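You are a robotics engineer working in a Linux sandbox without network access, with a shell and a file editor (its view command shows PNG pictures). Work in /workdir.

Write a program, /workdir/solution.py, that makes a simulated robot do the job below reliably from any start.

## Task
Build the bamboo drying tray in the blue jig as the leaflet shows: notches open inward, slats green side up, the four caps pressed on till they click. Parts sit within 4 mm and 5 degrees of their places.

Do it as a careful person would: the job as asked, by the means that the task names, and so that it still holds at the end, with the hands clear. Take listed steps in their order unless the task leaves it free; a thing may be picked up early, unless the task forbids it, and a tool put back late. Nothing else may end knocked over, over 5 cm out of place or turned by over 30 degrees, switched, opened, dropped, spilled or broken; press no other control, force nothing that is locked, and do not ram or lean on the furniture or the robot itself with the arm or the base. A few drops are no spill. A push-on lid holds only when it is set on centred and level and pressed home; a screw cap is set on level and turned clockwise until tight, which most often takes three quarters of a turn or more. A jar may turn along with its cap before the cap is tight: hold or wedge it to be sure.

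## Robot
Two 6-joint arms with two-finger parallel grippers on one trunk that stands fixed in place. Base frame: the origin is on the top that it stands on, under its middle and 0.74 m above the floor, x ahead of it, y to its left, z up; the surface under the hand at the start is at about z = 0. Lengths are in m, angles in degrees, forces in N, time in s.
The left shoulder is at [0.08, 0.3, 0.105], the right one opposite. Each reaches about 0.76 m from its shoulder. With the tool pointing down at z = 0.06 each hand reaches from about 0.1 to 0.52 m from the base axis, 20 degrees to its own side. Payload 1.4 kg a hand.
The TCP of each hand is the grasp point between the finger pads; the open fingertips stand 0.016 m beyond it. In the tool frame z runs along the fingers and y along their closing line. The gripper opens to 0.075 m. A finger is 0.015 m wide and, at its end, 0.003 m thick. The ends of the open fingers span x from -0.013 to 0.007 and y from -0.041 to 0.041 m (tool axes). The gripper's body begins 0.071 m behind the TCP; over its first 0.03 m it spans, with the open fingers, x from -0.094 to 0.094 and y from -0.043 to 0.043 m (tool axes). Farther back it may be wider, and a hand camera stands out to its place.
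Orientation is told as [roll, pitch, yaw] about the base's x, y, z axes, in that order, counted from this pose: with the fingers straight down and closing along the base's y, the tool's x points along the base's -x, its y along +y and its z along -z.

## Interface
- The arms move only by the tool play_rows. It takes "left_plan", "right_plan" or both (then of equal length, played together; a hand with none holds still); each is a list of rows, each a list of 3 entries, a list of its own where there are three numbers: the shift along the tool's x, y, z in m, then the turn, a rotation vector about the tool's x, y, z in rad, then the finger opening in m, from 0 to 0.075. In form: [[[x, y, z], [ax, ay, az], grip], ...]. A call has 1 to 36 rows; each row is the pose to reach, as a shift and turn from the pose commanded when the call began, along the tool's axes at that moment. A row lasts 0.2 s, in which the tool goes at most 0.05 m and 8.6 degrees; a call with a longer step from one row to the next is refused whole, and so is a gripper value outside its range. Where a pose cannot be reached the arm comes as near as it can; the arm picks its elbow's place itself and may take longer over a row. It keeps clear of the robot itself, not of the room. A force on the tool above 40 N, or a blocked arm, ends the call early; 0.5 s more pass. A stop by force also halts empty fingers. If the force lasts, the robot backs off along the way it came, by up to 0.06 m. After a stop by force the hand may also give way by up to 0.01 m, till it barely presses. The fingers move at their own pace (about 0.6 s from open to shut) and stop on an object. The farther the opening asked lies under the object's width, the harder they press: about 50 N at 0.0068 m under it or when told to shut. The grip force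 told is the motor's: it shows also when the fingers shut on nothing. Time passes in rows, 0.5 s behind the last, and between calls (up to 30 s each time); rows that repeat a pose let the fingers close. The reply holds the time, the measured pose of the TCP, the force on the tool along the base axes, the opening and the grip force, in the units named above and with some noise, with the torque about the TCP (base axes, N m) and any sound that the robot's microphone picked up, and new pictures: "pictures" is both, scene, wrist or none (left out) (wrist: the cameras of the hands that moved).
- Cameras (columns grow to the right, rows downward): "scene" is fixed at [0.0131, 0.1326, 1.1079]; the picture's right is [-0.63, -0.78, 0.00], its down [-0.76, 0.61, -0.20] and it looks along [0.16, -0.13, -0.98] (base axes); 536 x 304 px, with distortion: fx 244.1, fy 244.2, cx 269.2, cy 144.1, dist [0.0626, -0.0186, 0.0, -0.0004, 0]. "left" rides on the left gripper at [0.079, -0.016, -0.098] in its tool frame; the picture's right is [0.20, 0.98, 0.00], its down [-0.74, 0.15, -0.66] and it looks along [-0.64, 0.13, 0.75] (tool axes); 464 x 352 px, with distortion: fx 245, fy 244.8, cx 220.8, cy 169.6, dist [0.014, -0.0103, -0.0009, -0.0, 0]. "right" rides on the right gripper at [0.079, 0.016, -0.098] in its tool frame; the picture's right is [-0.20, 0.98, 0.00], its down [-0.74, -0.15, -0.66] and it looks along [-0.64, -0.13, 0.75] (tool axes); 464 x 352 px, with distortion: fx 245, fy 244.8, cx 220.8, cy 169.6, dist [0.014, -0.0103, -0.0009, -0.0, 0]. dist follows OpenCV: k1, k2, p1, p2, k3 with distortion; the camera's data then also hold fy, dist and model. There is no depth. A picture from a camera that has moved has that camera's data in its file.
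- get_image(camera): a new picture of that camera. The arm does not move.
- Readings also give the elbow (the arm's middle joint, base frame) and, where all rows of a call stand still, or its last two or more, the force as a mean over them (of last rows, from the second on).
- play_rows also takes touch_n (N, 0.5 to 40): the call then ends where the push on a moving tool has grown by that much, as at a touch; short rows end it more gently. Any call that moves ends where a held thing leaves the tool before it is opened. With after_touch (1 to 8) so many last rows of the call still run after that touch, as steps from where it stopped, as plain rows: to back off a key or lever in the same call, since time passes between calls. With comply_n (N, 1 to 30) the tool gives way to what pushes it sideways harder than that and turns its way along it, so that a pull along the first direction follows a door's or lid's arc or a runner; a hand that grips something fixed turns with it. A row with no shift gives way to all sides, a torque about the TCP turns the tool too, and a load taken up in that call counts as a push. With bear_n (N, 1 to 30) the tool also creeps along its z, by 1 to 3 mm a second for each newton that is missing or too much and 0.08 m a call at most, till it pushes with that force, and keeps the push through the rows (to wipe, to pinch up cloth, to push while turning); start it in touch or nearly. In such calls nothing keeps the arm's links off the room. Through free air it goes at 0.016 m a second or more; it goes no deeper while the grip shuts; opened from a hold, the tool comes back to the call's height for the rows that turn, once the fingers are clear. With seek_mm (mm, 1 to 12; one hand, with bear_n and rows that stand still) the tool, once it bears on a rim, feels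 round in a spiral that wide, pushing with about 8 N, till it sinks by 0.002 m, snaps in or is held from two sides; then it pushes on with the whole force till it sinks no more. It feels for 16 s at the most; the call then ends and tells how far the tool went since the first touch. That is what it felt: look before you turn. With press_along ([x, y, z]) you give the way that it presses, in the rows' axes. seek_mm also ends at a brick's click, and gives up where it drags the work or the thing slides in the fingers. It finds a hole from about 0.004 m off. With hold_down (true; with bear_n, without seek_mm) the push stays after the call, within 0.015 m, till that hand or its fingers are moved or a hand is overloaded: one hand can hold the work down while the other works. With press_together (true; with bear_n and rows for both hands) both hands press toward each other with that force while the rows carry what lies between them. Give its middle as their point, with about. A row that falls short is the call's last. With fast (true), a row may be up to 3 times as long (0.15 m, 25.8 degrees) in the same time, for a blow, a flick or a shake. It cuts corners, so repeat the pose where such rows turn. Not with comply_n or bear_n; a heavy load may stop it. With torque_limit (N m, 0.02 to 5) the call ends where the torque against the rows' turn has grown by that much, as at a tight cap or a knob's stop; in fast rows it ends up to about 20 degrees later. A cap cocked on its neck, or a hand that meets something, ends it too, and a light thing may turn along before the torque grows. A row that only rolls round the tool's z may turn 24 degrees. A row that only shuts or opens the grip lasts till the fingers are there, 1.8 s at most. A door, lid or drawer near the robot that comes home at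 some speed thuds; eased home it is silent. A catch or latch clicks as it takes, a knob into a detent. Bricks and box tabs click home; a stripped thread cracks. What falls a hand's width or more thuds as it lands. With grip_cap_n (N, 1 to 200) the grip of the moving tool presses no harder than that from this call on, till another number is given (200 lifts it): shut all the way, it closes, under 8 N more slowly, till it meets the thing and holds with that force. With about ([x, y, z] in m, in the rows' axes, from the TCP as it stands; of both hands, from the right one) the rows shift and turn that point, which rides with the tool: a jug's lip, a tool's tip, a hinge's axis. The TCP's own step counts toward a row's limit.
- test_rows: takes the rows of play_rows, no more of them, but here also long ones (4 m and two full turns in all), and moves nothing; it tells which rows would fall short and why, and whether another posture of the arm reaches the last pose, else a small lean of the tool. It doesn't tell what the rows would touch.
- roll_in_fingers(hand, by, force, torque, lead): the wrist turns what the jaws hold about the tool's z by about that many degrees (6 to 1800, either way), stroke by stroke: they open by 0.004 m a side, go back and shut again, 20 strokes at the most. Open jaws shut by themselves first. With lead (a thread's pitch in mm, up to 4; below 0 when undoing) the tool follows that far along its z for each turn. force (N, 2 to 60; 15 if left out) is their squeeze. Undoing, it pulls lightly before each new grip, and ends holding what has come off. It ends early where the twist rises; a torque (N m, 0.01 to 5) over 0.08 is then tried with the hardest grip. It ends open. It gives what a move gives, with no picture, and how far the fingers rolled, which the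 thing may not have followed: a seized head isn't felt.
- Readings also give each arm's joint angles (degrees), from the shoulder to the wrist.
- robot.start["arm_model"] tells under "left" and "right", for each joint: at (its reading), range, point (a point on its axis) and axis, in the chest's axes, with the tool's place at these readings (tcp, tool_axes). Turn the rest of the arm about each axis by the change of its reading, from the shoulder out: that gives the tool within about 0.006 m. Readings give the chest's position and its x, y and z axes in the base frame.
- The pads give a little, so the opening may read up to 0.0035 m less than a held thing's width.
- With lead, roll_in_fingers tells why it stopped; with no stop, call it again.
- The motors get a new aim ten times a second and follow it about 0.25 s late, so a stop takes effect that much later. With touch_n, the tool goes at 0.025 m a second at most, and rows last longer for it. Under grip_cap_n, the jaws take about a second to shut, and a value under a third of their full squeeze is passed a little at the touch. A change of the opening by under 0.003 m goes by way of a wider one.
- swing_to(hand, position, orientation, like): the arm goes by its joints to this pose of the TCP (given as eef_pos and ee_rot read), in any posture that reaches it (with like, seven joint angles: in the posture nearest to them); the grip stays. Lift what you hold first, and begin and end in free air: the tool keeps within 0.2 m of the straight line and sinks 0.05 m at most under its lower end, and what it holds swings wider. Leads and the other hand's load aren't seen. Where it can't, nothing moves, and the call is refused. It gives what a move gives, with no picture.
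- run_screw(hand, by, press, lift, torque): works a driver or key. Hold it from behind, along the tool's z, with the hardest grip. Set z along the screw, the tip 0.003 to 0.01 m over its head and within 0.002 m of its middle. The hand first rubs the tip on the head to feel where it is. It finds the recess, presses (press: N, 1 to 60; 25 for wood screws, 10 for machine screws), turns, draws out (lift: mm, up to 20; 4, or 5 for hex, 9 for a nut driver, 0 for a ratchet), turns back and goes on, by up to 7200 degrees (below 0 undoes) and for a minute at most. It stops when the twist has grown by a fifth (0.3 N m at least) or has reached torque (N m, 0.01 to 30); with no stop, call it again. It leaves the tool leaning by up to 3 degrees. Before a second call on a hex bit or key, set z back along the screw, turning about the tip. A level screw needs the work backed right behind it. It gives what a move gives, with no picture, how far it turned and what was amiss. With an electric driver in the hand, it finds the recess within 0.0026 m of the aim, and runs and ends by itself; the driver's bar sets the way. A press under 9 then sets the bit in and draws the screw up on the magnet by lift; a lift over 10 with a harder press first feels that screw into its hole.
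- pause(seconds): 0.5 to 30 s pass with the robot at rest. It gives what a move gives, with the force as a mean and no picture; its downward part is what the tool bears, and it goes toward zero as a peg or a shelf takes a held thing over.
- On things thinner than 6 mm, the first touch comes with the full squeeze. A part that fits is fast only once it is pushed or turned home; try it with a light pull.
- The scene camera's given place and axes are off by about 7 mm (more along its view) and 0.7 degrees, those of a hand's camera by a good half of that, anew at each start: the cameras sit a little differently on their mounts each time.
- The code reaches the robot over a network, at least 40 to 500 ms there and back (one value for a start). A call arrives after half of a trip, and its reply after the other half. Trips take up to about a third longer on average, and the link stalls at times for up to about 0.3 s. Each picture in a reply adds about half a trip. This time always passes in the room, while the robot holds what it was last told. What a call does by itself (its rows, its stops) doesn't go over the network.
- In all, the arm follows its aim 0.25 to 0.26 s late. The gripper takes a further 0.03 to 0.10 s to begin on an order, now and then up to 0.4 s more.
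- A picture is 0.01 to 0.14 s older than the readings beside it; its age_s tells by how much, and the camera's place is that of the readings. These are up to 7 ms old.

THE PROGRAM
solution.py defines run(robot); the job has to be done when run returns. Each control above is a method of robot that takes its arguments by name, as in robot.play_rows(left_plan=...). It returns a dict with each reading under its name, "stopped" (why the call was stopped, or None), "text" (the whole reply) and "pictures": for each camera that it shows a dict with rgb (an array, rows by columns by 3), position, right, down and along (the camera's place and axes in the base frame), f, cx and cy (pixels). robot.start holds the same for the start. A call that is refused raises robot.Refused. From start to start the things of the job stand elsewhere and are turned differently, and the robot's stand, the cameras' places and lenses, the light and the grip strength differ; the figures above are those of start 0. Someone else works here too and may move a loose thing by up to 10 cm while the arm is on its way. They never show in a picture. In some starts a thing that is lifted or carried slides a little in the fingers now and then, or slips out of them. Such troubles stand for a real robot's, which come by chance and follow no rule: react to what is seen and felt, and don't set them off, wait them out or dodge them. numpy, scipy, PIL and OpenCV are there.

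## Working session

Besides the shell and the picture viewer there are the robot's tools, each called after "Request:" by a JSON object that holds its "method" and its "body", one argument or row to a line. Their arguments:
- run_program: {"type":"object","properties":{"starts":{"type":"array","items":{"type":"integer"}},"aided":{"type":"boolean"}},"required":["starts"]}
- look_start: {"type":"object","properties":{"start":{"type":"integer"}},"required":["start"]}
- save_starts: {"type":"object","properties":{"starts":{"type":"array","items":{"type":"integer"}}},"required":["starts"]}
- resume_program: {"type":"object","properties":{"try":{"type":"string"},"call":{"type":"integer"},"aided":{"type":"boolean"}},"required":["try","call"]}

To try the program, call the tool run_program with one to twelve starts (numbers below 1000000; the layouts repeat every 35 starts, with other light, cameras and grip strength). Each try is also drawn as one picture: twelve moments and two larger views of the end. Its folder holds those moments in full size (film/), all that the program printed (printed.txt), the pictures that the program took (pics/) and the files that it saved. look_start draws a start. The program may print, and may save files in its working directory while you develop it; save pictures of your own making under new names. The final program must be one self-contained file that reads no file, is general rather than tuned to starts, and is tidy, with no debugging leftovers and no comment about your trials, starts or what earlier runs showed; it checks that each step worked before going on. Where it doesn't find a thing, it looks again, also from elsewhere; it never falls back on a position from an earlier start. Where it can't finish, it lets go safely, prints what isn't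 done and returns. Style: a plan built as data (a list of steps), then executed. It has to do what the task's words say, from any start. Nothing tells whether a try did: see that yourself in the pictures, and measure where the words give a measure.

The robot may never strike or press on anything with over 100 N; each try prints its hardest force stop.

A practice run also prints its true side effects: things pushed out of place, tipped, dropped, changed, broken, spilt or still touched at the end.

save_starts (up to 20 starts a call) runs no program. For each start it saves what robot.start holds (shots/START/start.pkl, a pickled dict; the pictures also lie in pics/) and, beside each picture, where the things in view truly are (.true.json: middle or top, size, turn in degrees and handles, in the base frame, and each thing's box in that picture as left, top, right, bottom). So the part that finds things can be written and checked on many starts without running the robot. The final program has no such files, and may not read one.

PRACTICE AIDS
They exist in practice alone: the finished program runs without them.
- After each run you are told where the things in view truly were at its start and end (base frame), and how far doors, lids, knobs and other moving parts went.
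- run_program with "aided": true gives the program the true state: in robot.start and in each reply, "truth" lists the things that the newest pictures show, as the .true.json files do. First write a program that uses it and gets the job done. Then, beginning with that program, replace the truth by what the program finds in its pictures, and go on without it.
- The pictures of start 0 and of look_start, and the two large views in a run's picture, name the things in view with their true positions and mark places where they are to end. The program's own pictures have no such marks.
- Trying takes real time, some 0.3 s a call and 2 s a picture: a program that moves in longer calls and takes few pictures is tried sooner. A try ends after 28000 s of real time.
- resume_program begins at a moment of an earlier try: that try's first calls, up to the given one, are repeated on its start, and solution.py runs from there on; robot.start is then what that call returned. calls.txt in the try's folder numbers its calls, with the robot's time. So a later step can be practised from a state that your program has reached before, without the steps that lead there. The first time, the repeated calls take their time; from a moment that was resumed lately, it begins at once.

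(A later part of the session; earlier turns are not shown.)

Request:
{"method": "run_program", "body": {
  "starts": [40,46,57,66,36,39,42,44,49,52,59,69],
  "aided": true
}}

```text
start 40: the program ran to its end; ended at 2025 s after 488 calls; force stops 0; side effects: none; picture: runs/019_start40/film.png
truly, at the start (base frame, m): pinned foot batten middle [0.416, 0.006, 0.028], turned 178.0 degrees; notched rail middle [0.326, -0.251, 0.009], turned 0.0 degrees; brown cover strip middle [0.329, -0.358, 0.005], turned -1.0 degrees; pinned foot batten middle [0.51, -0.039, 0.028], turned 153.0 degrees; notched rail middle [0.337, -0.296, 0.009], turned -2.0 degrees; brown cover strip middle [0.448, -0.414, 0.005], turned 177.0 degrees; green bamboo slat middle [0.092, 0.076, 0.005], turned -16.0 degrees; green bamboo slat middle [0.208, 0.238, 0.005], turned -25.0 degrees; green bamboo slat middle [0.272, 0.213, 0.005], turned 1.0 degrees; green bamboo slat middle [0.318, 0.216, 0.005], turned 0.0 degrees; green bamboo slat middle [0.364, 0.215, 0.005], turned 4.0 degrees; green bamboo slat middle [0.401, 0.213, 0.005], turned -1.0 degrees; green bamboo slat middle [0.609, 0.297, 0.005], turned 163.0 degrees; green bamboo slat middle [0.471, 0.253, 0.005], turned -13.0 degrees; green bamboo slat middle [0.532, 0.254, 0.005], turned -3.0 degrees; bamboo pin cap middle [0.475, 0.104, 0.01], turned 8.0 degrees
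truly, at the end (base frame, m): pinned foot batten middle [0.283, 0.077, 0.04], turned -90.0 degrees; notched rail middle [0.211, -0.056, 0.035], turned -90.0 degrees; brown cover strip middle [0.211, -0.055, 0.051], turned 90.0 degrees; pinned foot batten middle [0.282, -0.187, 0.04], turned 90.0 degrees; notched rail middle [0.355, -0.055, 0.035], turned 90.0 degrees; brown cover strip middle [0.355, -0.055, 0.051], turned -90.0 degrees; green bamboo slat middle [0.284, 0.025, 0.041], turned 90.0 degrees; green bamboo slat middle [0.284, -0.002, 0.041], turned 91.0 degrees; green bamboo slat middle [0.284, -0.056, 0.041], turned 91.0 degrees; green bamboo slat middle [0.284, -0.137, 0.041], turned 91.0 degrees; green bamboo slat middle [0.284, -0.083, 0.041], turned -89.0 degrees; green bamboo slat middle [0.284, -0.11, 0.041], turned 90.0 degrees; green bamboo slat middle [0.284, 0.052, 0.041], turned 91.0 degrees; green bamboo slat middle [0.284, -0.163, 0.041], turned 91.0 degrees; green bamboo slat middle [0.284, -0.029, 0.041], turned 91.0 degrees; bamboo pin cap middle [0.355, 0.077, 0.065], turned -92.0 degrees
While trying to find the parts: the jig is not to be seen
While trying to fit the slat at x = +0.000, y = -0.027 of the jig: the left arm was stopped: stopped in row 12 (left hand): the held thing left the tool; the commanded pose is now the measured one
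While trying to fit the slat at x = +0.000, y = -0.027 of the jig: the slat has slipped out of the fingers
While trying to fit the slat at x = +0.000, y = +0.081 of the jig: the left arm was stopped: out of reach
While trying to fit the slat at x = +0.000, y = +0.108 of the jig: the slat did not come between the fingers
While trying to fit the cap at x = +0.072, y = -0.132 of the jig: the left arm was stopped: out of reach
END calls 488 sim 2025.0 real 3284 cpu 125

start 46: the program ran to its end; ended at 2432 s after 534 calls; force stops 0; side effects: none; picture: runs/019_start46/film.png
truly, at the start (base frame, m): pinned foot batten middle [0.487, -0.286, 0.028], turned -7.0 degrees; notched rail middle [0.472, -0.51, 0.009], turned -2.0 degrees; brown cover strip middle [0.377, -0.617, 0.005], turned 0.0 degrees; pinned foot batten middle [0.537, -0.275, 0.028], turned 0.0 degrees; notched rail middle [0.35, -0.561, 0.009], turned 1.0 degrees; brown cover strip middle [0.376, -0.657, 0.005], turned 0.0 degrees; green bamboo slat middle [0.158, -0.298, 0.005], turned 24.0 degrees; green bamboo slat middle [0.11, -0.134, 0.005], turned 72.0 degrees; green bamboo slat middle [0.138, -0.003, 0.005], turned -32.0 degrees; green bamboo slat middle [0.287, 0.011, 0.005], turned -29.0 degrees; green bamboo slat middle [0.373, -0.002, 0.005], turned 7.0 degrees; green bamboo slat middle [0.448, -0.099, 0.005], turned 2.0 degrees; green bamboo slat middle [0.485, -0.047, 0.005], turned 1.0 degrees; green bamboo slat middle [0.551, -0.013, 0.005], turned 1.0 degrees; green bamboo slat middle [0.727, -0.038, 0.005], turned -133.0 degrees; bamboo pin cap middle [0.6, -0.22, 0.01], turned -149.0 degrees
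truly, at the end (base frame, m): pinned foot batten middle [0.332, -0.173, 0.04], turned -90.0 degrees; notched rail middle [0.405, -0.306, 0.035], turned 90.0 degrees; brown cover strip middle [0.405, -0.305, 0.051], turned -90.0 degrees; pinned foot batten middle [0.333, -0.437, 0.04], turned -90.0 degrees; notched rail middle [0.261, -0.305, 0.035], turned -90.0 degrees; brown cover strip middle [0.26, -0.304, 0.051], turned -90.0 degrees; green bamboo slat middle [0.333, -0.225, 0.041], turned 90.0 degrees; green bamboo slat middle [0.334, -0.333, 0.041], turned -90.0 degrees; green bamboo slat middle [0.334, -0.279, 0.041], turned -90.0 degrees; green bamboo slat middle [0.334, -0.36, 0.041], turned -90.0 degrees; green bamboo slat middle [0.334, -0.414, 0.041], turned -90.0 degrees; green bamboo slat middle [0.334, -0.387, 0.041], turned -90.0 degrees; green bamboo slat middle [0.333, -0.306, 0.041], turned -91.0 degrees; green bamboo slat middle [0.332, -0.251, 0.041], turned -90.0 degrees; green bamboo slat middle [0.334, -0.198, 0.041], turned -90.0 degrees; bamboo pin cap middle [0.26, -0.173, 0.065], turned -30.0 degrees
While trying to fit the slat at x = +0.000, y = +0.108 of the jig: the slat is not where it was
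While trying to fit the cap at x = +0.072, y = -0.132 of the jig: the cap is not where it was
While trying to fit the cap at x = +0.072, y = -0.132 of the jig: the cap is not where it was
While trying to fit the cap at x = +0.072, y = +0.132 of the jig: the cap is not where it was
While trying to fit the cap at x = -0.072, y = +0.132 of the jig: the cap has to be looked for where it was laid down
While trying to fit the cap at x = -0.072, y = +0.132 of the jig: the cap lies otherwise than it did
While trying to fit the cap at x = -0.072, y = +0.132 of the jig: something is in the way of the cap
While trying to fit the cap at x = -0.072, y = +0.132 of the jig: the cap has to be looked for where it was laid down
While trying to fit the cap at x = -0.072, y = +0.132 of the jig: the cap has to be looked for where it was laid down
END calls 534 sim 2432.3 real 3497 cpu 211

start 57: the program ran to its end; ended at 1905 s after 442 calls; force stops 0; side effects: none; picture: runs/019_start57/film.png
truly, at the start (base frame, m): pinned foot batten middle [0.486, 0.046, 0.028], turned -8.0 degrees; notched rail middle [0.407, -0.195, 0.009], turned -177.0 degrees; brown cover strip middle [0.275, -0.311, 0.005], turned -2.0 degrees; pinned foot batten middle [0.55, -0.038, 0.028], turned -5.0 degrees; notched rail middle [0.376, -0.253, 0.009], turned 0.0 degrees; brown cover strip middle [0.376, -0.357, 0.005], turned 0.0 degrees; green bamboo slat middle [0.205, 0.204, 0.005], turned -31.0 degrees; green bamboo slat middle [0.426, 0.307, 0.005], turned -23.0 degrees; green bamboo slat middle [0.325, 0.293, 0.005], turned -1.0 degrees; green bamboo slat middle [0.365, 0.266, 0.005], turned 1.0 degrees; green bamboo slat middle [0.441, 0.053, 0.005], turned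 -180.0 degrees; green bamboo slat middle [0.707, 0.299, 0.005], turned -148.0 degrees; green bamboo slat middle [0.494, 0.299, 0.005], turned -5.0 degrees; green bamboo slat middle [0.612, 0.315, 0.005], turned 20.0 degrees; green bamboo slat middle [0.598, 0.146, 0.005], turned -177.0 degrees; bamboo pin cap middle [0.603, -0.359, 0.01], turned 102.0 degrees
truly, at the end (base frame, m): pinned foot batten middle [0.306, 0.057, 0.043], turned -135.0 degrees; notched rail middle [0.16, 0.016, 0.033], turned -136.0 degrees; brown cover strip middle [0.275, -0.311, 0.005], turned -2.0 degrees; pinned foot batten middle [0.117, -0.127, 0.028], turned -135.0 degrees; notched rail middle [0.263, -0.086, 0.03], turned 44.0 degrees; brown cover strip middle [0.376, -0.357, 0.005], turned 0.0 degrees; green bamboo slat middle [0.133, -0.11, 0.031], turned -135.0 degrees; green bamboo slat middle [0.152, -0.091, 0.033], turned -135.0 degrees; green bamboo slat middle [0.191, -0.054, 0.036], turned -135.0 degrees; green bamboo slat middle [0.172, -0.073, 0.034], turned 45.0 degrees; green bamboo slat middle [0.441, 0.053, 0.005], turned -180.0 degrees; green bamboo slat middle [0.707, 0.299, 0.005], turned -148.0 degrees; green bamboo slat middle [0.483, 0.114, 0.005], turned -171.0 degrees; green bamboo slat middle [0.333, 0.023, 0.036], turned 100.0 degrees; green bamboo slat middle [0.598, 0.146, 0.005], turned -177.0 degrees; bamboo pin cap middle [0.603, -0.359, 0.01], turned 102.0 degrees
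at x = +0.000, y = +0.027 of the jig: the slat lies otherwise than it did
While trying to fit the slat at x = +0.000, y = +0.027 of the jig: the slat lies otherwise than it did
While trying to fit the slat at x = +0.000, y = +0.027 of the jig: the slat lies otherwise than it did
While trying to fit the slat at x = +0.000, y = +0.027 of the jig: the slat lies otherwise than it did
While trying to fit the slat at x = +0.000, y = +0.027 of the jig: the slat lies otherwise than it did
While trying to fit the slat at x = +0.000, y = +0.027 of the jig: the slat does not sit in the fingers as it was taken
While trying to fit the slat at x = +0.000, y = +0.027 of the jig: the slat does not sit in the fingers as it was taken
While trying to fit the slat at x = +0.000, y = +0.027 of the jig: the slat does not sit in the fingers as it was taken
While trying to fit the slat at x = +0.000, y = +0.027 of the jig: the slat does not sit in the fingers as it was taken
While trying to fit the slat at x = +0.000, y = +0.027 of the jig: the slat does not sit in the fingers as it was taken
While trying to fit the slat at x = +0.000, y = +0.027 of the jig: the slat does not sit in the fingers as it was taken
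While trying to fit the slat at x = +0.000, y = +0.027 of the jig: the slat does not sit in the fingers as it was taken
While trying to fit the slat at x = +0.000, y = +0.027 of the jig: the slat does not sit in the fingers as it was taken
While trying to fit the slat at x = +0.000, y = +0.027 of the jig: the slat does not sit in the fingers as it was taken
While trying to fit the slat at x = +0.000, y = +0.027 of the jig: the slat does not sit in the fingers as it was taken
While trying to fit the slat at x = +0.000, y = +0.027 of the jig: the slat does not sit in the fingers as it was taken
Not done: fit the slat at x = +0.000, y = +0.027 of the jig
Not done: fit the slat at x = +0.000, y = +0.054 of the jig
Not done: fit the slat at x = +0.000, y = +0.081 of the jig
Not done: fit the slat at x = +0.000, y = +0.108 of the jig
Not done: check the slats
Not done: fit the strip at x = +0.072, y = +0.000 of the jig
Not done: fit the strip at x = -0.072, y = +0.000 of the jig
Not done: check the strips
Not done: fit the cap at x = +0.072, y = -0.132 of the jig
Not done: fit the cap at x = -0.072, y = -0.132 of the jig
Not done: fit the cap at x = +0.072, y = +0.132 of the jig
Not done: fit the cap at x = -0.072, y = +0.132 of the jig
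END calls 442 sim 1905.3 real 2783 cpu 186

start 66: the program ran to its end; ended at 1811 s after 419 calls; force stops 0; side effects: none; picture: runs/019_start66/film.png
truly, at the start (base frame, m): pinned foot batten middle [0.48, -0.241, 0.028], turned -13.0 degrees; notched rail middle [0.28, -0.398, 0.009], turned 3.0 degrees; brown cover strip middle [0.391, -0.515, 0.005], turned -1.0 degrees; pinned foot batten middle [0.541, -0.199, 0.028], turned 2.0 degrees; notched rail middle [0.362, -0.458, 0.009], turned 3.0 degrees; brown cover strip middle [0.387, -0.559, 0.005], turned -1.0 degrees; green bamboo slat middle [0.226, 0.097, 0.005], turned 9.0 degrees; green bamboo slat middle [0.268, 0.098, 0.005], turned 0.0 degrees; green bamboo slat middle [0.324, 0.054, 0.005], turned -2.0 degrees; green bamboo slat middle [0.366, 0.162, 0.005], turned 92.0 degrees; green bamboo slat middle [0.366, 0.059, 0.005], turned 3.0 degrees; green bamboo slat middle [0.121, 0.115, 0.005], turned -17.0 degrees; green bamboo slat middle [0.44, 0.001, 0.005], turned 31.0 degrees; green bamboo slat middle [0.514, 0.105, 0.005], turned -5.0 degrees; green bamboo slat middle [0.572, 0.062, 0.005], turned -173.0 degrees; bamboo pin cap middle [0.701, -0.495, 0.01], turned -21.0 degrees
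truly, at the end (base frame, m): pinned foot batten middle [0.331, -0.337, 0.04], turned -90.0 degrees; notched rail middle [0.26, -0.206, 0.035], turned -90.0 degrees; brown cover strip middle [0.26, -0.206, 0.051], turned 90.0 degrees; pinned foot batten middle [0.332, -0.073, 0.04], turned -90.0 degrees; notched rail middle [0.404, -0.205, 0.035], turned 90.0 degrees; brown cover strip middle [0.404, -0.206, 0.051], turned 90.0 degrees; green bamboo slat middle [0.333, -0.314, 0.041], turned -90.0 degrees; green bamboo slat middle [0.333, -0.26, 0.041], turned -90.0 degrees; green bamboo slat middle [0.333, -0.179, 0.041], turned -90.0 degrees; green bamboo slat middle [0.334, -0.125, 0.041], turned 90.0 degrees; green bamboo slat middle [0.333, -0.233, 0.041], turned -90.0 degrees; green bamboo slat middle [0.333, -0.098, 0.041], turned 90.0 degrees; green bamboo slat middle [0.333, -0.287, 0.041], turned 90.0 degrees; green bamboo slat middle [0.332, -0.205, 0.041], turned -90.0 degrees; green bamboo slat middle [0.333, -0.152, 0.041], turned -90.0 degrees; bamboo pin cap middle [0.26, -0.073, 0.065], turned -21.0 degrees
While trying to fit the slat at x = +0.000, y = +0.081 of the jig: the slat does not go in
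END calls 419 sim 1811.3 real 3008 cpu 139

start 36: the program ran to its end; ended at 1921 s after 435 calls; force stops 0; side effects: none; picture: runs/019_start36/film.png
truly, at the start (base frame, m): pinned foot batten middle [0.473, 0.016, 0.028], turned -5.0 degrees; notched rail middle [0.4, -0.203, 0.009], turned -2.0 degrees; brown cover strip middle [0.379, -0.314, 0.005], turned 1.0 degrees; pinned foot batten middle [0.528, 0.011, 0.028], turned 0.0 degrees; notched rail middle [0.39, -0.257, 0.009], turned -3.0 degrees; brown cover strip middle [0.363, -0.36, 0.005], turned -2.0 degrees; green bamboo slat middle [0.229, 0.254, 0.005], turned -1.0 degrees; green bamboo slat middle [0.279, 0.289, 0.005], turned -9.0 degrees; green bamboo slat middle [0.33, 0.253, 0.005], turned -2.0 degrees; green bamboo slat middle [0.365, 0.263, 0.005], turned -1.0 degrees; green bamboo slat middle [0.422, 0.253, 0.005], turned -2.0 degrees; green bamboo slat middle [0.141, 0.217, 0.005], turned -173.0 degrees; green bamboo slat middle [0.608, 0.128, 0.005], turned 174.0 degrees; green bamboo slat middle [0.502, 0.268, 0.005], turned 17.0 degrees; green bamboo slat middle [0.614, 0.377, 0.005], turned 126.0 degrees; bamboo pin cap middle [0.696, -0.232, 0.01], turned -121.0 degrees
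truly, at the end (base frame, m): pinned foot batten middle [0.332, 0.127, 0.04], turned 90.0 degrees; notched rail middle [0.405, -0.005, 0.035], turned 90.0 degrees; brown cover strip middle [0.405, -0.005, 0.051], turned 90.0 degrees; pinned foot batten middle [0.333, -0.137, 0.04], turned 90.0 degrees; notched rail middle [0.26, -0.004, 0.035], turned -90.0 degrees; brown cover strip middle [0.261, -0.005, 0.051], turned 90.0 degrees; green bamboo slat middle [0.333, 0.05, 0.041], turned -90.0 degrees; green bamboo slat middle [0.333, -0.058, 0.041], turned -90.0 degrees; green bamboo slat middle [0.334, -0.031, 0.041], turned 90.0 degrees; green bamboo slat middle [0.334, -0.005, 0.041], turned -90.0 degrees; green bamboo slat middle [0.333, -0.085, 0.041], turned -90.0 degrees; green bamboo slat middle [0.334, 0.077, 0.041], turned 90.0 degrees; green bamboo slat middle [0.334, 0.103, 0.041], turned -90.0 degrees; green bamboo slat middle [0.334, -0.112, 0.041], turned 90.0 degrees; green bamboo slat middle [0.334, 0.022, 0.041], turned 90.0 degrees; bamboo pin cap middle [0.404, 0.127, 0.065], turned 0.0 degrees
While trying to fit the batten at x = +0.000, y = -0.132 of the jig: the batten does not sit in the fingers as it was taken
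While trying to fit the slat at x = +0.000, y = +0.027 of the jig: the slat is not where it was
While trying to fit the slat at x = +0.000, y = +0.027 of the jig: the slat lies otherwise than it did
While trying to fit the slat at x = +0.000, y = +0.108 of the jig: the slat lies otherwise than it did
While trying to fit the slat at x = +0.000, y = +0.108 of the jig: the slat lies otherwise than it did
While trying to fit the slat at x = +0.000, y = +0.108 of the jig: the slat does not sit in the fingers as it was taken
While trying to fit the slat at x = +0.000, y = +0.108 of the jig: something is in the way of the slat
END calls 435 sim 1920.5 real 2989 cpu 122

start 39: the program ran to its end; ended at 1714 s after 400 calls; force stops 0; side effects: none; picture: runs/019_start39/film.png
truly, at the start (base frame, m): pinned foot batten middle [0.43, -0.028, 0.028], turned 3.0 degrees; notched rail middle [0.326, -0.263, 0.009], turned -1.0 degrees; brown cover strip middle [0.319, -0.362, 0.005], turned 1.0 degrees; pinned foot batten middle [0.487, -0.025, 0.028], turned 0.0 degrees; notched rail middle [0.283, -0.313, 0.009], turned -2.0 degrees; brown cover strip middle [0.286, -0.41, 0.005], turned 3.0 degrees; green bamboo slat middle [0.136, 0.047, 0.005], turned 7.0 degrees; green bamboo slat middle [0.226, 0.234, 0.005], turned 2.0 degrees; green bamboo slat middle [0.274, 0.211, 0.005], turned -1.0 degrees; green bamboo slat middle [0.323, 0.216, 0.005], turned -4.0 degrees; green bamboo slat middle [0.364, 0.218, 0.005], turned 5.0 degrees; green bamboo slat middle [0.424, 0.215, 0.005], turned -16.0 degrees; green bamboo slat middle [0.48, 0.099, 0.005], turned -90.0 degrees; green bamboo slat middle [0.49, 0.263, 0.005], turned -9.0 degrees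; green bamboo slat middle [0.596, 0.277, 0.005], turned 53.0 degrees; bamboo pin cap middle [0.561, -0.006, 0.01], turned 133.0 degrees
truly, at the end (base frame, m): pinned foot batten middle [0.283, -0.187, 0.04], turned -90.0 degrees; notched rail middle [0.355, -0.054, 0.035], turned 90.0 degrees; brown cover strip middle [0.211, -0.054, 0.051], turned 90.0 degrees; pinned foot batten middle [0.283, 0.077, 0.04], turned -90.0 degrees; notched rail middle [0.211, -0.055, 0.035], turned -90.0 degrees; brown cover strip middle [0.355, -0.055, 0.051], turned 90.0 degrees; green bamboo slat middle [0.284, 0.053, 0.041], turned 90.0 degrees; green bamboo slat middle [0.284, 0.026, 0.041], turned 91.0 degrees; green bamboo slat middle [0.284, -0.163, 0.041], turned -89.0 degrees; green bamboo slat middle [0.284, -0.055, 0.041], turned 91.0 degrees; green bamboo slat middle [0.284, -0.108, 0.041], turned 90.0 degrees; green bamboo slat middle [0.284, -0.136, 0.041], turned 91.0 degrees; green bamboo slat middle [0.284, -0.028, 0.041], turned -90.0 degrees; green bamboo slat middle [0.284, -0.081, 0.041], turned -90.0 degrees; green bamboo slat middle [0.284, -0.001, 0.041], turned 91.0 degrees; bamboo pin cap middle [0.211, 0.078, 0.065], turned -166.0 degrees
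While trying to fit the slat at x = +0.000, y = +0.027 of the jig: the slat does not sit in the fingers as it was taken
While trying to fit the strip at x = -0.072, y = +0.000 of the jig: the strip lies otherwise than it did
While trying to fit the strip at x = -0.072, y = +0.000 of the jig: the strip lies otherwise than it did
While trying to fit the strip at x = -0.072, y = +0.000 of the jig: the strip lies otherwise than it did
While trying to fit the strip at x = -0.072, y = +0.000 of the jig: the strip lies otherwise than it did
While trying to fit the strip at x = -0.072, y = +0.000 of the jig: the strip lies otherwise than it did
While trying to fit the strip at x = -0.072, y = +0.000 of the jig: the strip lies otherwise than it did
While trying to fit the strip at x = -0.072, y = +0.000 of the jig: the strip lies otherwise than it did
While trying to fit the strip at x = -0.072, y = +0.000 of the jig: the strip lies otherwise than it did
END calls 400 sim 1713.4 real 2728 cpu 105

start 42: the program ran to its end; ended at 2224 s after 490 calls; force stops 1, the hardest at 40 N; side effects: none; picture: runs/019_start42/film.png
truly, at the start (base frame, m): pinned foot batten middle [0.475, -0.083, 0.028], turned -6.0 degrees; notched rail middle [0.307, -0.308, 0.009], turned 3.0 degrees; brown cover strip middle [0.371, -0.407, 0.005], turned 3.0 degrees; pinned foot batten middle [0.54, -0.036, 0.028], turned -6.0 degrees; notched rail middle [0.376, -0.353, 0.009], turned 0.0 degrees; brown cover strip middle [0.376, -0.457, 0.005], turned 0.0 degrees; green bamboo slat middle [0.259, 0.152, 0.005], turned 5.0 degrees; green bamboo slat middle [0.38, 0.153, 0.005], turned -178.0 degrees; green bamboo slat middle [0.297, 0.149, 0.005], turned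 -1.0 degrees; green bamboo slat middle [0.302, 0.267, 0.005], turned 94.0 degrees; green bamboo slat middle [0.112, 0.102, 0.005], turned -158.0 degrees; green bamboo slat middle [0.422, 0.169, 0.005], turned -6.0 degrees; green bamboo slat middle [0.536, 0.161, 0.005], turned 176.0 degrees; green bamboo slat middle [0.597, -0.052, 0.005], turned -174.0 degrees; green bamboo slat middle [0.632, 0.266, 0.005], turned 150.0 degrees; bamboo pin cap middle [0.588, -0.261, 0.01], turned 86.0 degrees
truly, at the end (base frame, m): pinned foot batten middle [0.333, 0.027, 0.04], turned -90.0 degrees; notched rail middle [0.26, -0.105, 0.035], turned -90.0 degrees; brown cover strip middle [0.405, -0.104, 0.051], turned 90.0 degrees; pinned foot batten middle [0.332, -0.237, 0.04], turned -90.0 degrees; notched rail middle [0.405, -0.104, 0.035], turned 90.0 degrees; brown cover strip middle [0.261, -0.105, 0.051], turned 90.0 degrees; green bamboo slat middle [0.334, -0.131, 0.041], turned -90.0 degrees; green bamboo slat middle [0.334, -0.186, 0.041], turned 90.0 degrees; green bamboo slat middle [0.334, -0.159, 0.041], turned -90.0 degrees; green bamboo slat middle [0.334, -0.077, 0.041], turned 91.0 degrees; green bamboo slat middle [0.334, -0.051, 0.041], turned 90.0 degrees; green bamboo slat middle [0.334, -0.105, 0.041], turned 90.0 degrees; green bamboo slat middle [0.334, -0.213, 0.041], turned 91.0 degrees; green bamboo slat middle [0.334, 0.003, 0.041], turned 90.0 degrees; green bamboo slat middle [0.333, -0.024, 0.041], turned 90.0 degrees; bamboo pin cap middle [0.261, 0.027, 0.065], turned 145.0 degrees
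While trying to fit the batten at x = +0.000, y = -0.132 of the jig: the batten does not go in
While trying to fit the slat at x = +0.000, y = +0.081 of the jig: the left arm was stopped: stopped in row 1 (left hand): the force on the tool passed its limit at 40 N (the readings are from after the stop); the commanded pose is now the measured one
While trying to fit the slat at x = +0.000, y = +0.081 of the jig: the slat lies otherwise than it did
While trying to fit the slat at x = +0.000, y = +0.108 of the jig: the slat did not come between the fingers
While trying to fit the strip at x = -0.072, y = +0.000 of the jig: the strip does not go in
END calls 490 sim 2224.1 real 3272 cpu 132

start 44: the program ran to its end; ended at 1749 s after 379 calls; force stops 0; side effects: none; picture: runs/019_start44/film.png
truly, at the start (base frame, m): pinned foot batten middle [0.452, -0.006, 0.028], turned -1.0 degrees; notched rail middle [0.293, -0.246, 0.009], turned 2.0 degrees; brown cover strip middle [0.345, -0.366, 0.005], turned 2.0 degrees; pinned foot batten middle [0.537, -0.005, 0.028], turned 172.0 degrees; notched rail middle [0.328, -0.301, 0.009], turned -4.0 degrees; brown cover strip middle [0.326, -0.407, 0.005], turned 0.0 degrees; green bamboo slat middle [0.19, 0.254, 0.005], turned 1.0 degrees; green bamboo slat middle [0.236, 0.201, 0.005], turned -172.0 degrees; green bamboo slat middle [0.082, 0.137, 0.005], turned 29.0 degrees; green bamboo slat middle [0.323, 0.252, 0.005], turned -1.0 degrees; green bamboo slat middle [0.368, 0.218, 0.005], turned -8.0 degrees; green bamboo slat middle [0.413, 0.184, 0.005], turned -4.0 degrees; green bamboo slat middle [0.444, 0.213, 0.005], turned 0.0 degrees; green bamboo slat middle [0.475, 0.278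, 0.005], turned 1.0 degrees; green bamboo slat middle [0.534, 0.191, 0.005], turned 160.0 degrees; bamboo pin cap middle [0.534, -0.371, 0.01], turned -43.0 degrees
truly, at the end (base frame, m): pinned foot batten middle [0.283, 0.077, 0.04], turned 90.0 degrees; notched rail middle [0.21, -0.054, 0.035], turned -90.0 degrees; brown cover strip middle [0.211, -0.055, 0.051], turned 90.0 degrees; pinned foot batten middle [0.282, -0.187, 0.04], turned 90.0 degrees; notched rail middle [0.355, -0.055, 0.035], turned 90.0 degrees; brown cover strip middle [0.355, -0.055, 0.051], turned 90.0 degrees; green bamboo slat middle [0.283, 0.026, 0.041], turned -90.0 degrees; green bamboo slat middle [0.284, -0.028, 0.041], turned -90.0 degrees; green bamboo slat middle [0.284, 0.053, 0.041], turned 90.0 degrees; green bamboo slat middle [0.283, 0.0, 0.041], turned -90.0 degrees; green bamboo slat middle [0.282, -0.054, 0.041], turned 90.0 degrees; green bamboo slat middle [0.283, -0.136, 0.041], turned -90.0 degrees; green bamboo slat middle [0.282, -0.081, 0.041], turned 90.0 degrees; green bamboo slat middle [0.284, -0.162, 0.041], turned 90.0 degrees; green bamboo slat middle [0.283, -0.108, 0.041], turned 90.0 degrees; bamboo pin cap middle [0.355, 0.077, 0.065], turned 77.0 degrees
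While trying to fit the batten at x = +0.000, y = +0.132 of the jig: the batten is not seen in its place
While trying to fit the rail at x = -0.072, y = +0.000 of the jig: the rail lies otherwise than it did
While trying to fit the slat at x = +0.000, y = -0.108 of the jig: the slat does not sit in the fingers as it was taken
While trying to fit the slat at x = +0.000, y = +0.108 of the jig: the slat does not sit in the fingers as it was taken
END calls 379 sim 1748.7 real 2675 cpu 118

start 49: the program ran to its end; ended at 1904 s after 467 calls; force stops 0; side effects: none; picture: runs/019_start49/film.png
truly, at the start (base frame, m): pinned foot batten middle [0.482, -0.067, 0.028], turned 5.0 degrees; notched rail middle [0.266, -0.298, 0.009], turned 178.0 degrees; brown cover strip middle [0.369, -0.418, 0.005], turned 1.0 degrees; pinned foot batten middle [0.556, -0.021, 0.028], turned -2.0 degrees; notched rail middle [0.392, -0.355, 0.009], turned 3.0 degrees; brown cover strip middle [0.444, -0.457, 0.005], turned 0.0 degrees; green bamboo slat middle [0.233, 0.155, 0.005], turned 2.0 degrees; green bamboo slat middle [0.317, 0.159, 0.005], turned 9.0 degrees; green bamboo slat middle [0.09, 0.116, 0.005], turned 27.0 degrees; green bamboo slat middle [0.374, 0.158, 0.005], turned -1.0 degrees; green bamboo slat middle [0.415, 0.152, 0.005], turned -1.0 degrees; green bamboo slat middle [0.45, 0.158, 0.005], turned 0.0 degrees; green bamboo slat middle [0.485, 0.137, 0.005], turned 2.0 degrees; green bamboo slat middle [0.54, 0.19, 0.005], turned -4.0 degrees; green bamboo slat middle [0.619, 0.222, 0.005], turned -172.0 degrees; bamboo pin cap middle [0.546, -0.277, 0.01], turned 45.0 degrees
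truly, at the end (base frame, m): pinned foot batten middle [0.332, 0.027, 0.04], turned -90.0 degrees; notched rail middle [0.26, -0.105, 0.035], turned -90.0 degrees; brown cover strip middle [0.261, -0.105, 0.051], turned 90.0 degrees; pinned foot batten middle [0.333, -0.237, 0.04], turned -90.0 degrees; notched rail middle [0.405, -0.105, 0.035], turned 90.0 degrees; brown cover strip middle [0.405, -0.105, 0.051], turned 90.0 degrees; green bamboo slat middle [0.333, -0.051, 0.041], turned 90.0 degrees; green bamboo slat middle [0.334, -0.186, 0.041], turned -90.0 degrees; green bamboo slat middle [0.334, -0.024, 0.041], turned 90.0 degrees; green bamboo slat middle [0.333, -0.078, 0.041], turned 90.0 degrees; green bamboo slat middle [0.333, -0.159, 0.041], turned -90.0 degrees; green bamboo slat middle [0.334, -0.132, 0.041], turned 90.0 degrees; green bamboo slat middle [0.333, -0.105, 0.041], turned 90.0 degrees; green bamboo slat middle [0.334, -0.213, 0.041], turned -90.0 degrees; green bamboo slat middle [0.334, 0.003, 0.041], turned -90.0 degrees; bamboo pin cap middle [0.261, -0.237, 0.065], turned -53.0 degrees
While trying to fit the slat at x = +0.000, y = -0.027 of the jig: the slat is not seen in its place
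While trying to fit the slat at x = +0.000, y = +0.081 of the jig: the slat does not sit in the fingers as it was taken
While trying to fit the cap at x = +0.072, y = -0.132 of the jig: the left arm was stopped: out of reach
END calls 467 sim 1904.0 real 3181 cpu 113

start 52: the program ran to its end; ended at 2779 s after 639 calls; force stops 1, the hardest at 44 N; side effects: none; picture: runs/019_start52/film.png
truly, at the start (base frame, m): pinned foot batten middle [0.444, -0.115, 0.028], turned -1.0 degrees; notched rail middle [0.331, -0.341, 0.009], turned 7.0 degrees; brown cover strip middle [0.319, -0.453, 0.005], turned -2.0 degrees; pinned foot batten middle [0.498, -0.157, 0.028], turned -2.0 degrees; notched rail middle [0.352, -0.4, 0.009], turned -1.0 degrees; brown cover strip middle [0.294, -0.507, 0.005], turned -3.0 degrees; green bamboo slat middle [0.044, 0.157, 0.005], turned 120.0 degrees; green bamboo slat middle [0.164, 0.052, 0.005], turned -82.0 degrees; green bamboo slat middle [0.209, 0.115, 0.005], turned -73.0 degrees; green bamboo slat middle [0.335, 0.151, 0.005], turned 1.0 degrees; green bamboo slat middle [0.18, 0.011, 0.005], turned -90.0 degrees; green bamboo slat middle [0.414, 0.12, 0.005], turned 8.0 degrees; green bamboo slat middle [0.501, 0.123, 0.005], turned -168.0 degrees; green bamboo slat middle [0.556, 0.088, 0.005], turned 173.0 degrees; green bamboo slat middle [0.56, -0.134, 0.005], turned 173.0 degrees; bamboo pin cap middle [0.404, 0.004, 0.01], turned 163.0 degrees
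truly, at the end (base frame, m): pinned foot batten middle [0.282, -0.023, 0.04], turned -90.0 degrees; notched rail middle [0.21, -0.154, 0.035], turned -90.0 degrees; brown cover strip middle [0.211, -0.155, 0.051], turned 90.0 degrees; pinned foot batten middle [0.283, -0.287, 0.04], turned -90.0 degrees; notched rail middle [0.355, -0.154, 0.035], turned 90.0 degrees; brown cover strip middle [0.355, -0.155, 0.051], turned 90.0 degrees; green bamboo slat middle [0.284, -0.047, 0.041], turned -90.0 degrees; green bamboo slat middle [0.284, -0.128, 0.041], turned 90.0 degrees; green bamboo slat middle [0.284, -0.209, 0.041], turned -90.0 degrees; green bamboo slat middle [0.284, -0.181, 0.041], turned -90.0 degrees; green bamboo slat middle [0.284, -0.074, 0.041], turned 90.0 degrees; green bamboo slat middle [0.284, -0.235, 0.041], turned -90.0 degrees; green bamboo slat middle [0.284, -0.263, 0.041], turned 90.0 degrees; green bamboo slat middle [0.284, -0.1, 0.041], turned -90.0 degrees; green bamboo slat middle [0.284, -0.154, 0.041], turned 90.0 degrees; bamboo pin cap middle [0.211, -0.287, 0.065], turned -117.0 degrees
While trying to fit the batten at x = +0.000, y = -0.132 of the jig: the batten does not sit in the fingers as it was taken
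While trying to fit the rail at x = +0.072, y = +0.000 of the jig: the rail does not go in
While trying to fit the slat at x = +0.000, y = -0.081 of the jig: the slat is not seen in its place
While trying to fit the slat at x = +0.000, y = +0.081 of the jig: the left arm was stopped: stopped in row 6 (left hand): the force on the tool passed its limit at 44 N (the readings are from after the stop) (hand on the robot's body); the commanded pose is now the measured one
While trying to fit the slat at x = +0.000, y = +0.108 of the jig: the left arm was stopped: out of reach
While trying to fit the slat at x = +0.000, y = +0.108 of the jig: the left arm was stopped: out of reach
While trying to fit the strip at x = +0.072, y = +0.000 of the jig: the strip is not seen in its place
While trying to fit the cap at x = +0.072, y = -0.132 of the jig: the cap is not where it was
While trying to fit the cap at x = +0.072, y = -0.132 of the jig: the cap does not sit in the fingers as it was taken
While trying to fit the cap at x = +0.072, y = +0.132 of the jig: the cap lies otherwise than it did
While trying to fit the cap at x = +0.072, y = +0.132 of the jig: the cap has to be looked for where it was laid down
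While trying to fit the cap at x = +0.072, y = +0.132 of the jig: the cap has to be looked for where it was laid down
While trying to fit the cap at x = +0.072, y = +0.132 of the jig: the cap lies otherwise than it did
While trying to fit the cap at x = +0.072, y = +0.132 of the jig: the cap lies otherwise than it did
While trying to fit the cap at x = +0.072, y = +0.132 of the jig: the cap has to be looked for where it was laid down
While trying to fit the cap at x = +0.072, y = +0.132 of the jig: the cap has to be looked for where it was laid down
END calls 639 sim 2778.8 real 4157 cpu 264

start 59: the program ran to its end; ended at 1882 s after 427 calls; force stops 0; side effects: none; picture: runs/019_start59/film.png
truly, at the start (base frame, m): pinned foot batten middle [0.504, -0.062, 0.028], turned -25.0 degrees; notched rail middle [0.426, -0.288, 0.009], turned 11.0 degrees; brown cover strip middle [0.323, -0.412, 0.005], turned -176.0 degrees; pinned foot batten middle [0.584, 0.004, 0.028], turned -178.0 degrees; notched rail middle [0.36, -0.356, 0.009], turned -1.0 degrees; brown cover strip middle [0.4, -0.493, 0.005], turned -176.0 degrees; green bamboo slat middle [0.235, 0.195, 0.005], turned -2.0 degrees; green bamboo slat middle [0.282, 0.179, 0.005], turned 4.0 degrees; green bamboo slat middle [0.334, 0.165, 0.005], turned 0.0 degrees; green bamboo slat middle [0.385, 0.203, 0.005], turned 13.0 degrees; green bamboo slat middle [0.442, 0.13, 0.005], turned 0.0 degrees; green bamboo slat middle [0.151, 0.128, 0.005], turned 175.0 degrees; green bamboo slat middle [0.497, 0.208, 0.005], turned -3.0 degrees; green bamboo slat middle [0.53, 0.162, 0.005], turned 0.0 degrees; green bamboo slat middle [0.678, 0.217, 0.005], turned 141.0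 degrees; bamboo pin cap middle [0.624, -0.365, 0.01], turned -154.0 degrees
truly, at the end (base frame, m): pinned foot batten middle [0.333, 0.027, 0.04], turned -90.0 degrees; notched rail middle [0.405, -0.105, 0.035], turned 90.0 degrees; brown cover strip middle [0.261, -0.106, 0.051], turned -90.0 degrees; pinned foot batten middle [0.332, -0.237, 0.04], turned 90.0 degrees; notched rail middle [0.26, -0.106, 0.035], turned -90.0 degrees; brown cover strip middle [0.405, -0.106, 0.051], turned -90.0 degrees; green bamboo slat middle [0.333, -0.186, 0.041], turned -90.0 degrees; green bamboo slat middle [0.334, -0.078, 0.041], turned 90.0 degrees; green bamboo slat middle [0.334, -0.132, 0.041], turned -90.0 degrees; green bamboo slat middle [0.333, -0.159, 0.041], turned -90.0 degrees; green bamboo slat middle [0.334, -0.213, 0.041], turned -90.0 degrees; green bamboo slat middle [0.334, -0.024, 0.041], turned -90.0 degrees; green bamboo slat middle [0.332, -0.105, 0.041], turned 90.0 degrees; green bamboo slat middle [0.334, -0.051, 0.041], turned 91.0 degrees; green bamboo slat middle [0.334, 0.003, 0.041], turned 90.0 degrees; bamboo pin cap middle [0.261, 0.027, 0.065], turned -94.0 degrees
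While trying to fit the slat at x = +0.000, y = -0.108 of the jig: the slat does not sit in the fingers as it was taken
While trying to fit the slat at x = +0.000, y = +0.081 of the jig: the slat does not sit in the fingers as it was taken
While trying to fit the strip at x = -0.072, y = +0.000 of the jig: the strip is not seen in its place
END calls 427 sim 1881.6 real 3030 cpu 144

start 69: the program ran to its end; ended at 1825 s after 407 calls; force stops 0; side effects: none; picture: runs/019_start69/film.png
truly, at the start (base frame, m): pinned foot batten middle [0.489, -0.131, 0.028], turned 3.0 degrees; notched rail middle [0.362, -0.303, 0.009], turned -5.0 degrees; brown cover strip middle [0.384, -0.416, 0.005], turned 1.0 degrees; pinned foot batten middle [0.537, -0.053, 0.028], turned 1.0 degrees; notched rail middle [0.386, -0.361, 0.009], turned -3.0 degrees; brown cover strip middle [0.32, -0.494, 0.005], turned -164.0 degrees; green bamboo slat middle [0.236, 0.166, 0.005], turned -6.0 degrees; green bamboo slat middle [0.283, 0.159, 0.005], turned 6.0 degrees; green bamboo slat middle [0.327, 0.189, 0.005], turned 5.0 degrees; green bamboo slat middle [0.132, 0.016, 0.005], turned 176.0 degrees; green bamboo slat middle [0.586, -0.14, 0.005], turned 176.0 degrees; green bamboo slat middle [0.483, 0.092, 0.005], turned -12.0 degrees; green bamboo slat middle [0.39, 0.159, 0.005], turned -15.0 degrees; green bamboo slat middle [0.539, 0.189, 0.005], turned 0.0 degrees; green bamboo slat middle [0.622, 0.201, 0.005], turned -147.0 degrees; bamboo pin cap middle [0.576, -0.007, 0.01], turned -4.0 degrees
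truly, at the end (base frame, m): pinned foot batten middle [0.333, 0.028, 0.04], turned -90.0 degrees; notched rail middle [0.26, -0.105, 0.035], turned -90.0 degrees; brown cover strip middle [0.405, -0.104, 0.051], turned 90.0 degrees; pinned foot batten middle [0.333, -0.237, 0.04], turned -90.0 degrees; notched rail middle [0.405, -0.105, 0.035], turned 90.0 degrees; brown cover strip middle [0.261, -0.105, 0.051], turned -90.0 degrees; green bamboo slat middle [0.334, -0.186, 0.041], turned -90.0 degrees; green bamboo slat middle [0.334, -0.212, 0.041], turned -90.0 degrees; green bamboo slat middle [0.334, -0.159, 0.041], turned -90.0 degrees; green bamboo slat middle [0.334, -0.077, 0.041], turned -90.0 degrees; green bamboo slat middle [0.333, 0.003, 0.041], turned 90.0 degrees; green bamboo slat middle [0.334, -0.104, 0.041], turned 90.0 degrees; green bamboo slat middle [0.333, -0.131, 0.041], turned -90.0 degrees; green bamboo slat middle [0.333, -0.051, 0.041], turned 90.0 degrees; green bamboo slat middle [0.333, -0.023, 0.041], turned -90.0 degrees; bamboo pin cap middle [0.261, 0.028, 0.065], turned -64.0 degrees
END calls 407 sim 1825.1 real 2873 cpu 135
```

```bash
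cd /workdir; head -c 9000 runs/019_start57/log.txt | grep -v settle | cut -c1-170 | head -90
```

```text
   0      0     0| STEP 0 find the parts
  31    156   196|   trial batten 0 0.89 [ 0.155  0.051 -0.   ] 82 2
  31    156   196|   FOUND
  31    156   196|   trial slat 0 0.89 [-0.126  0.211  0.   ] 59 9
  31    156   196|   FOUND
  31    156   196|   trial slat 0 0.88 [ 0.165  0.305 -0.   ] 85 8
  31    156   196|   FOUND
  31    156   196|   trial slat 0 0.88 [ 0.283  0.321 -0.   ] 110 7
  31    156   196|   FOUND
  31    156   196|   trial slat 0 0.88 [0.093 0.312 0.   ] 68 6
  31    156   197|   FOUND
  31    156   197|   trial strip 0 0.88 [-0.057 -0.306  0.   ] -2 2
  31    156   197|   FOUND
  31    156   197|   trial batten 0 0.87 [ 0.222 -0.034 -0.   ] 85 1
  31    156   197|   FOUND
  31    156   197|   trial slat 0 0.85 [0.035 0.272 0.   ] 91 5
  31    156   197|   FOUND
  31    156   197|   trial strip 0 0.84 [ 0.044 -0.351 -0.   ] 0 1
  31    156   197|   FOUND
  31    156   197|   trial slat 0 0.84 [0.378 0.305 0.   ] 122 4
  31    156   197|   FOUND
  31    156   197|   trial slat 0 0.83 [0.268 0.153 0.   ] 93 3
  31    156   197|   FOUND
  31    156   197|   trial slat 0 0.82 [0.11  0.059 0.   ] 90 2
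  31    156   197|   FOUND
  31    156   197|   trial rail 0 0.75 [ 0.076 -0.191 -0.   ] -177 2
  31    156   197|   FOUND
  31    156   197|   trial rail 0 0.72 [ 0.045 -0.249 -0.   ] 0 1
  31    156   197|   FOUND
  31    156   197|   trial slat 0 0.71 [-0.006  0.3    0.   ] 89 1
  31    156   197|   FOUND
  31    156   197|   trial rail 0 0.65 [ 0.076 -0.191 -0.   ] 3 0
  31    156   197|   trial rail 0 0.63 [ 0.044 -0.25   0.   ] -180 0
  31    156   197|   trial batten 0 0.63 [-0.01  -0.349 -0.   ] -1 0
  31    156   197|   trial batten 0 0.59 [-0.004 -0.305 -0.   ] 177 0
  31    156   197|   trial strip 0 0.39 [0.155 0.049 0.   ] 83 0
  31    156   197|   trial batten 0 0.38 [-0.386  0.426  0.   ] 89 0
  31    156   197|   trial strip 0 0.26 [-0.382  0.459  0.   ] 90 0
  31    156   197|   trial strip 0 0.08 [-0.376  0.152  0.   ] 90 0
  31    156   197|   trial strip 0 0.08 [-0.318 -0.402  0.   ] 174 0
  31    156   197|   trial batten 0 0.07 [-0.376  0.228  0.   ] 90 0
  31    156   205|   trial cap 0 0.8 [ 0.151 -0.136  0.   ] 0 4
  31    156   205|   FOUND
  31    156   205|   trial cap 0 0.79 [ 0.172 -0.094  0.   ] 0 3
  31    156   205|   FOUND
  31    156   205|   trial cap 0 0.73 [ 0.273 -0.051  0.   ] 0 2
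  31    156   205|   FOUND
  31    156   205|   trial cap 0 0.63 [ 0.274 -0.359 -0.   ] 0 1
  31    156   205|   FOUND
  31    156   205|   trial cap 0 -0.13 [ 0.22  -0.103 -0.   ] 0 0
  31    156   205|   trial cap 0 -0.15 [ 0.279  0.032 -0.   ] 0 0
  31    156   205|   trial cap 0 -0.16 [ 0.2    0.142 -0.   ] 0 0
  31    156   205|   trial cap 0 -0.17 [ 0.254 -0.102  0.   ] 0 0
  31    156   210| STEP 1 fit the batten at x = +0.000, y = +0.132 of the jig
  31    156   213| fit the batten at x = +0.000, y = +0.132 of the jig: fit left cost 0.6 form 0 tilt 28 at 0.021 opening 0.037 from [ 0.155  0.051 -0.   ]
  33    190   242|     try 0.59 offset 0 shows 0.94
  33    190   243|     try 0.57 offset 0 shows 0.94
  33    190   245|     try 0.57 offset 0 shows 0.94
  33    190   245|    look 0.62 [0.59, 0.57, 0.57] took 0 243
  34    195   251|     try 0.34 offset 0 shows 0.73
  34    195   252|     try 0.59 offset 0 shows 0.87
  34    195   253|     try 0.56 offset 0 shows 0.87
  34    195   253|    look 0.62 [0.34, 0.59, 0.56] took 1 255
  35    200   258|   at grasp [ 2.6 -2.1  3.5 -0.4 -1.  -0.2]
  36    202   261|   at grasp again [-0.  -0.6  0.8 -0.2 -0.4 -0.2]
  37    204   263|   width 0.0233
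  38    207   268|     try 0.63 offset 4 shows 0.71
  38    207   269|     try 0.69 offset 2 shows 0.72
  38    207   270|     try 0.7 offset 1 shows 0.72
  38    207   271|     try 0.56 offset 3 shows 0.69
  38    207   271|     try 0.41 offset 0 shows 0.60
  38    207   273|     try 0.45 offset -12 shows 0.56
  38    207   274|     try 0.35 offset -2 shows 0.60
  38    207   275|     try 0.31 offset -1 shows 0.34
  38    207   275|     try 0.73 offset 1 shows 0.72
  38    207   275|    look 0.34 [0.63, 0.69, 0.7, 0.56, 0.41, 0.45, 0.35, 0.31, 0.73] took 8 193
  38    207   275|    in hand [ 2.4 -0.8 -4.4 -0.4  0.6 -0.7]
  38    207   275| PRINT While trying to fit the batten at x = +0.000, y = +0.132 of the jig: the batten does not sit in the fingers as it was taken
  40    218   294|     try 0.58 offset 11 shows 0.98
  40    218   294|     try 0.58 offset 13 shows 0.97
  40    218   295|     try 0.57 offset 12 shows 0.98
  40    218   296|     try 0.58 offset 12 shows 0.98
  40    218   296|     try 0.35 offset 43 shows 0.72
  40    218   297|     try 0.23 offset 0 shows 0.94
  40    218   297|     try 0.11 offset 59 shows 0.64
  40    218   297|     try 0.21 offset 4 shows 0.77
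  40    218   298|     try 0.44 offset 0 shows 0.94
  40    218   298|    look 0.67 [0.58, 0.58, 0.57, 0.58, 0.35, 0.23, 0.11, 0.21, 0.44] took 0 195
  40    218   298|    in hand [ 0.1  0.  -0.2  0.1 -0.  -0.1]
  41    225   308|     try 0.56 offset 1 shows 0.98
```

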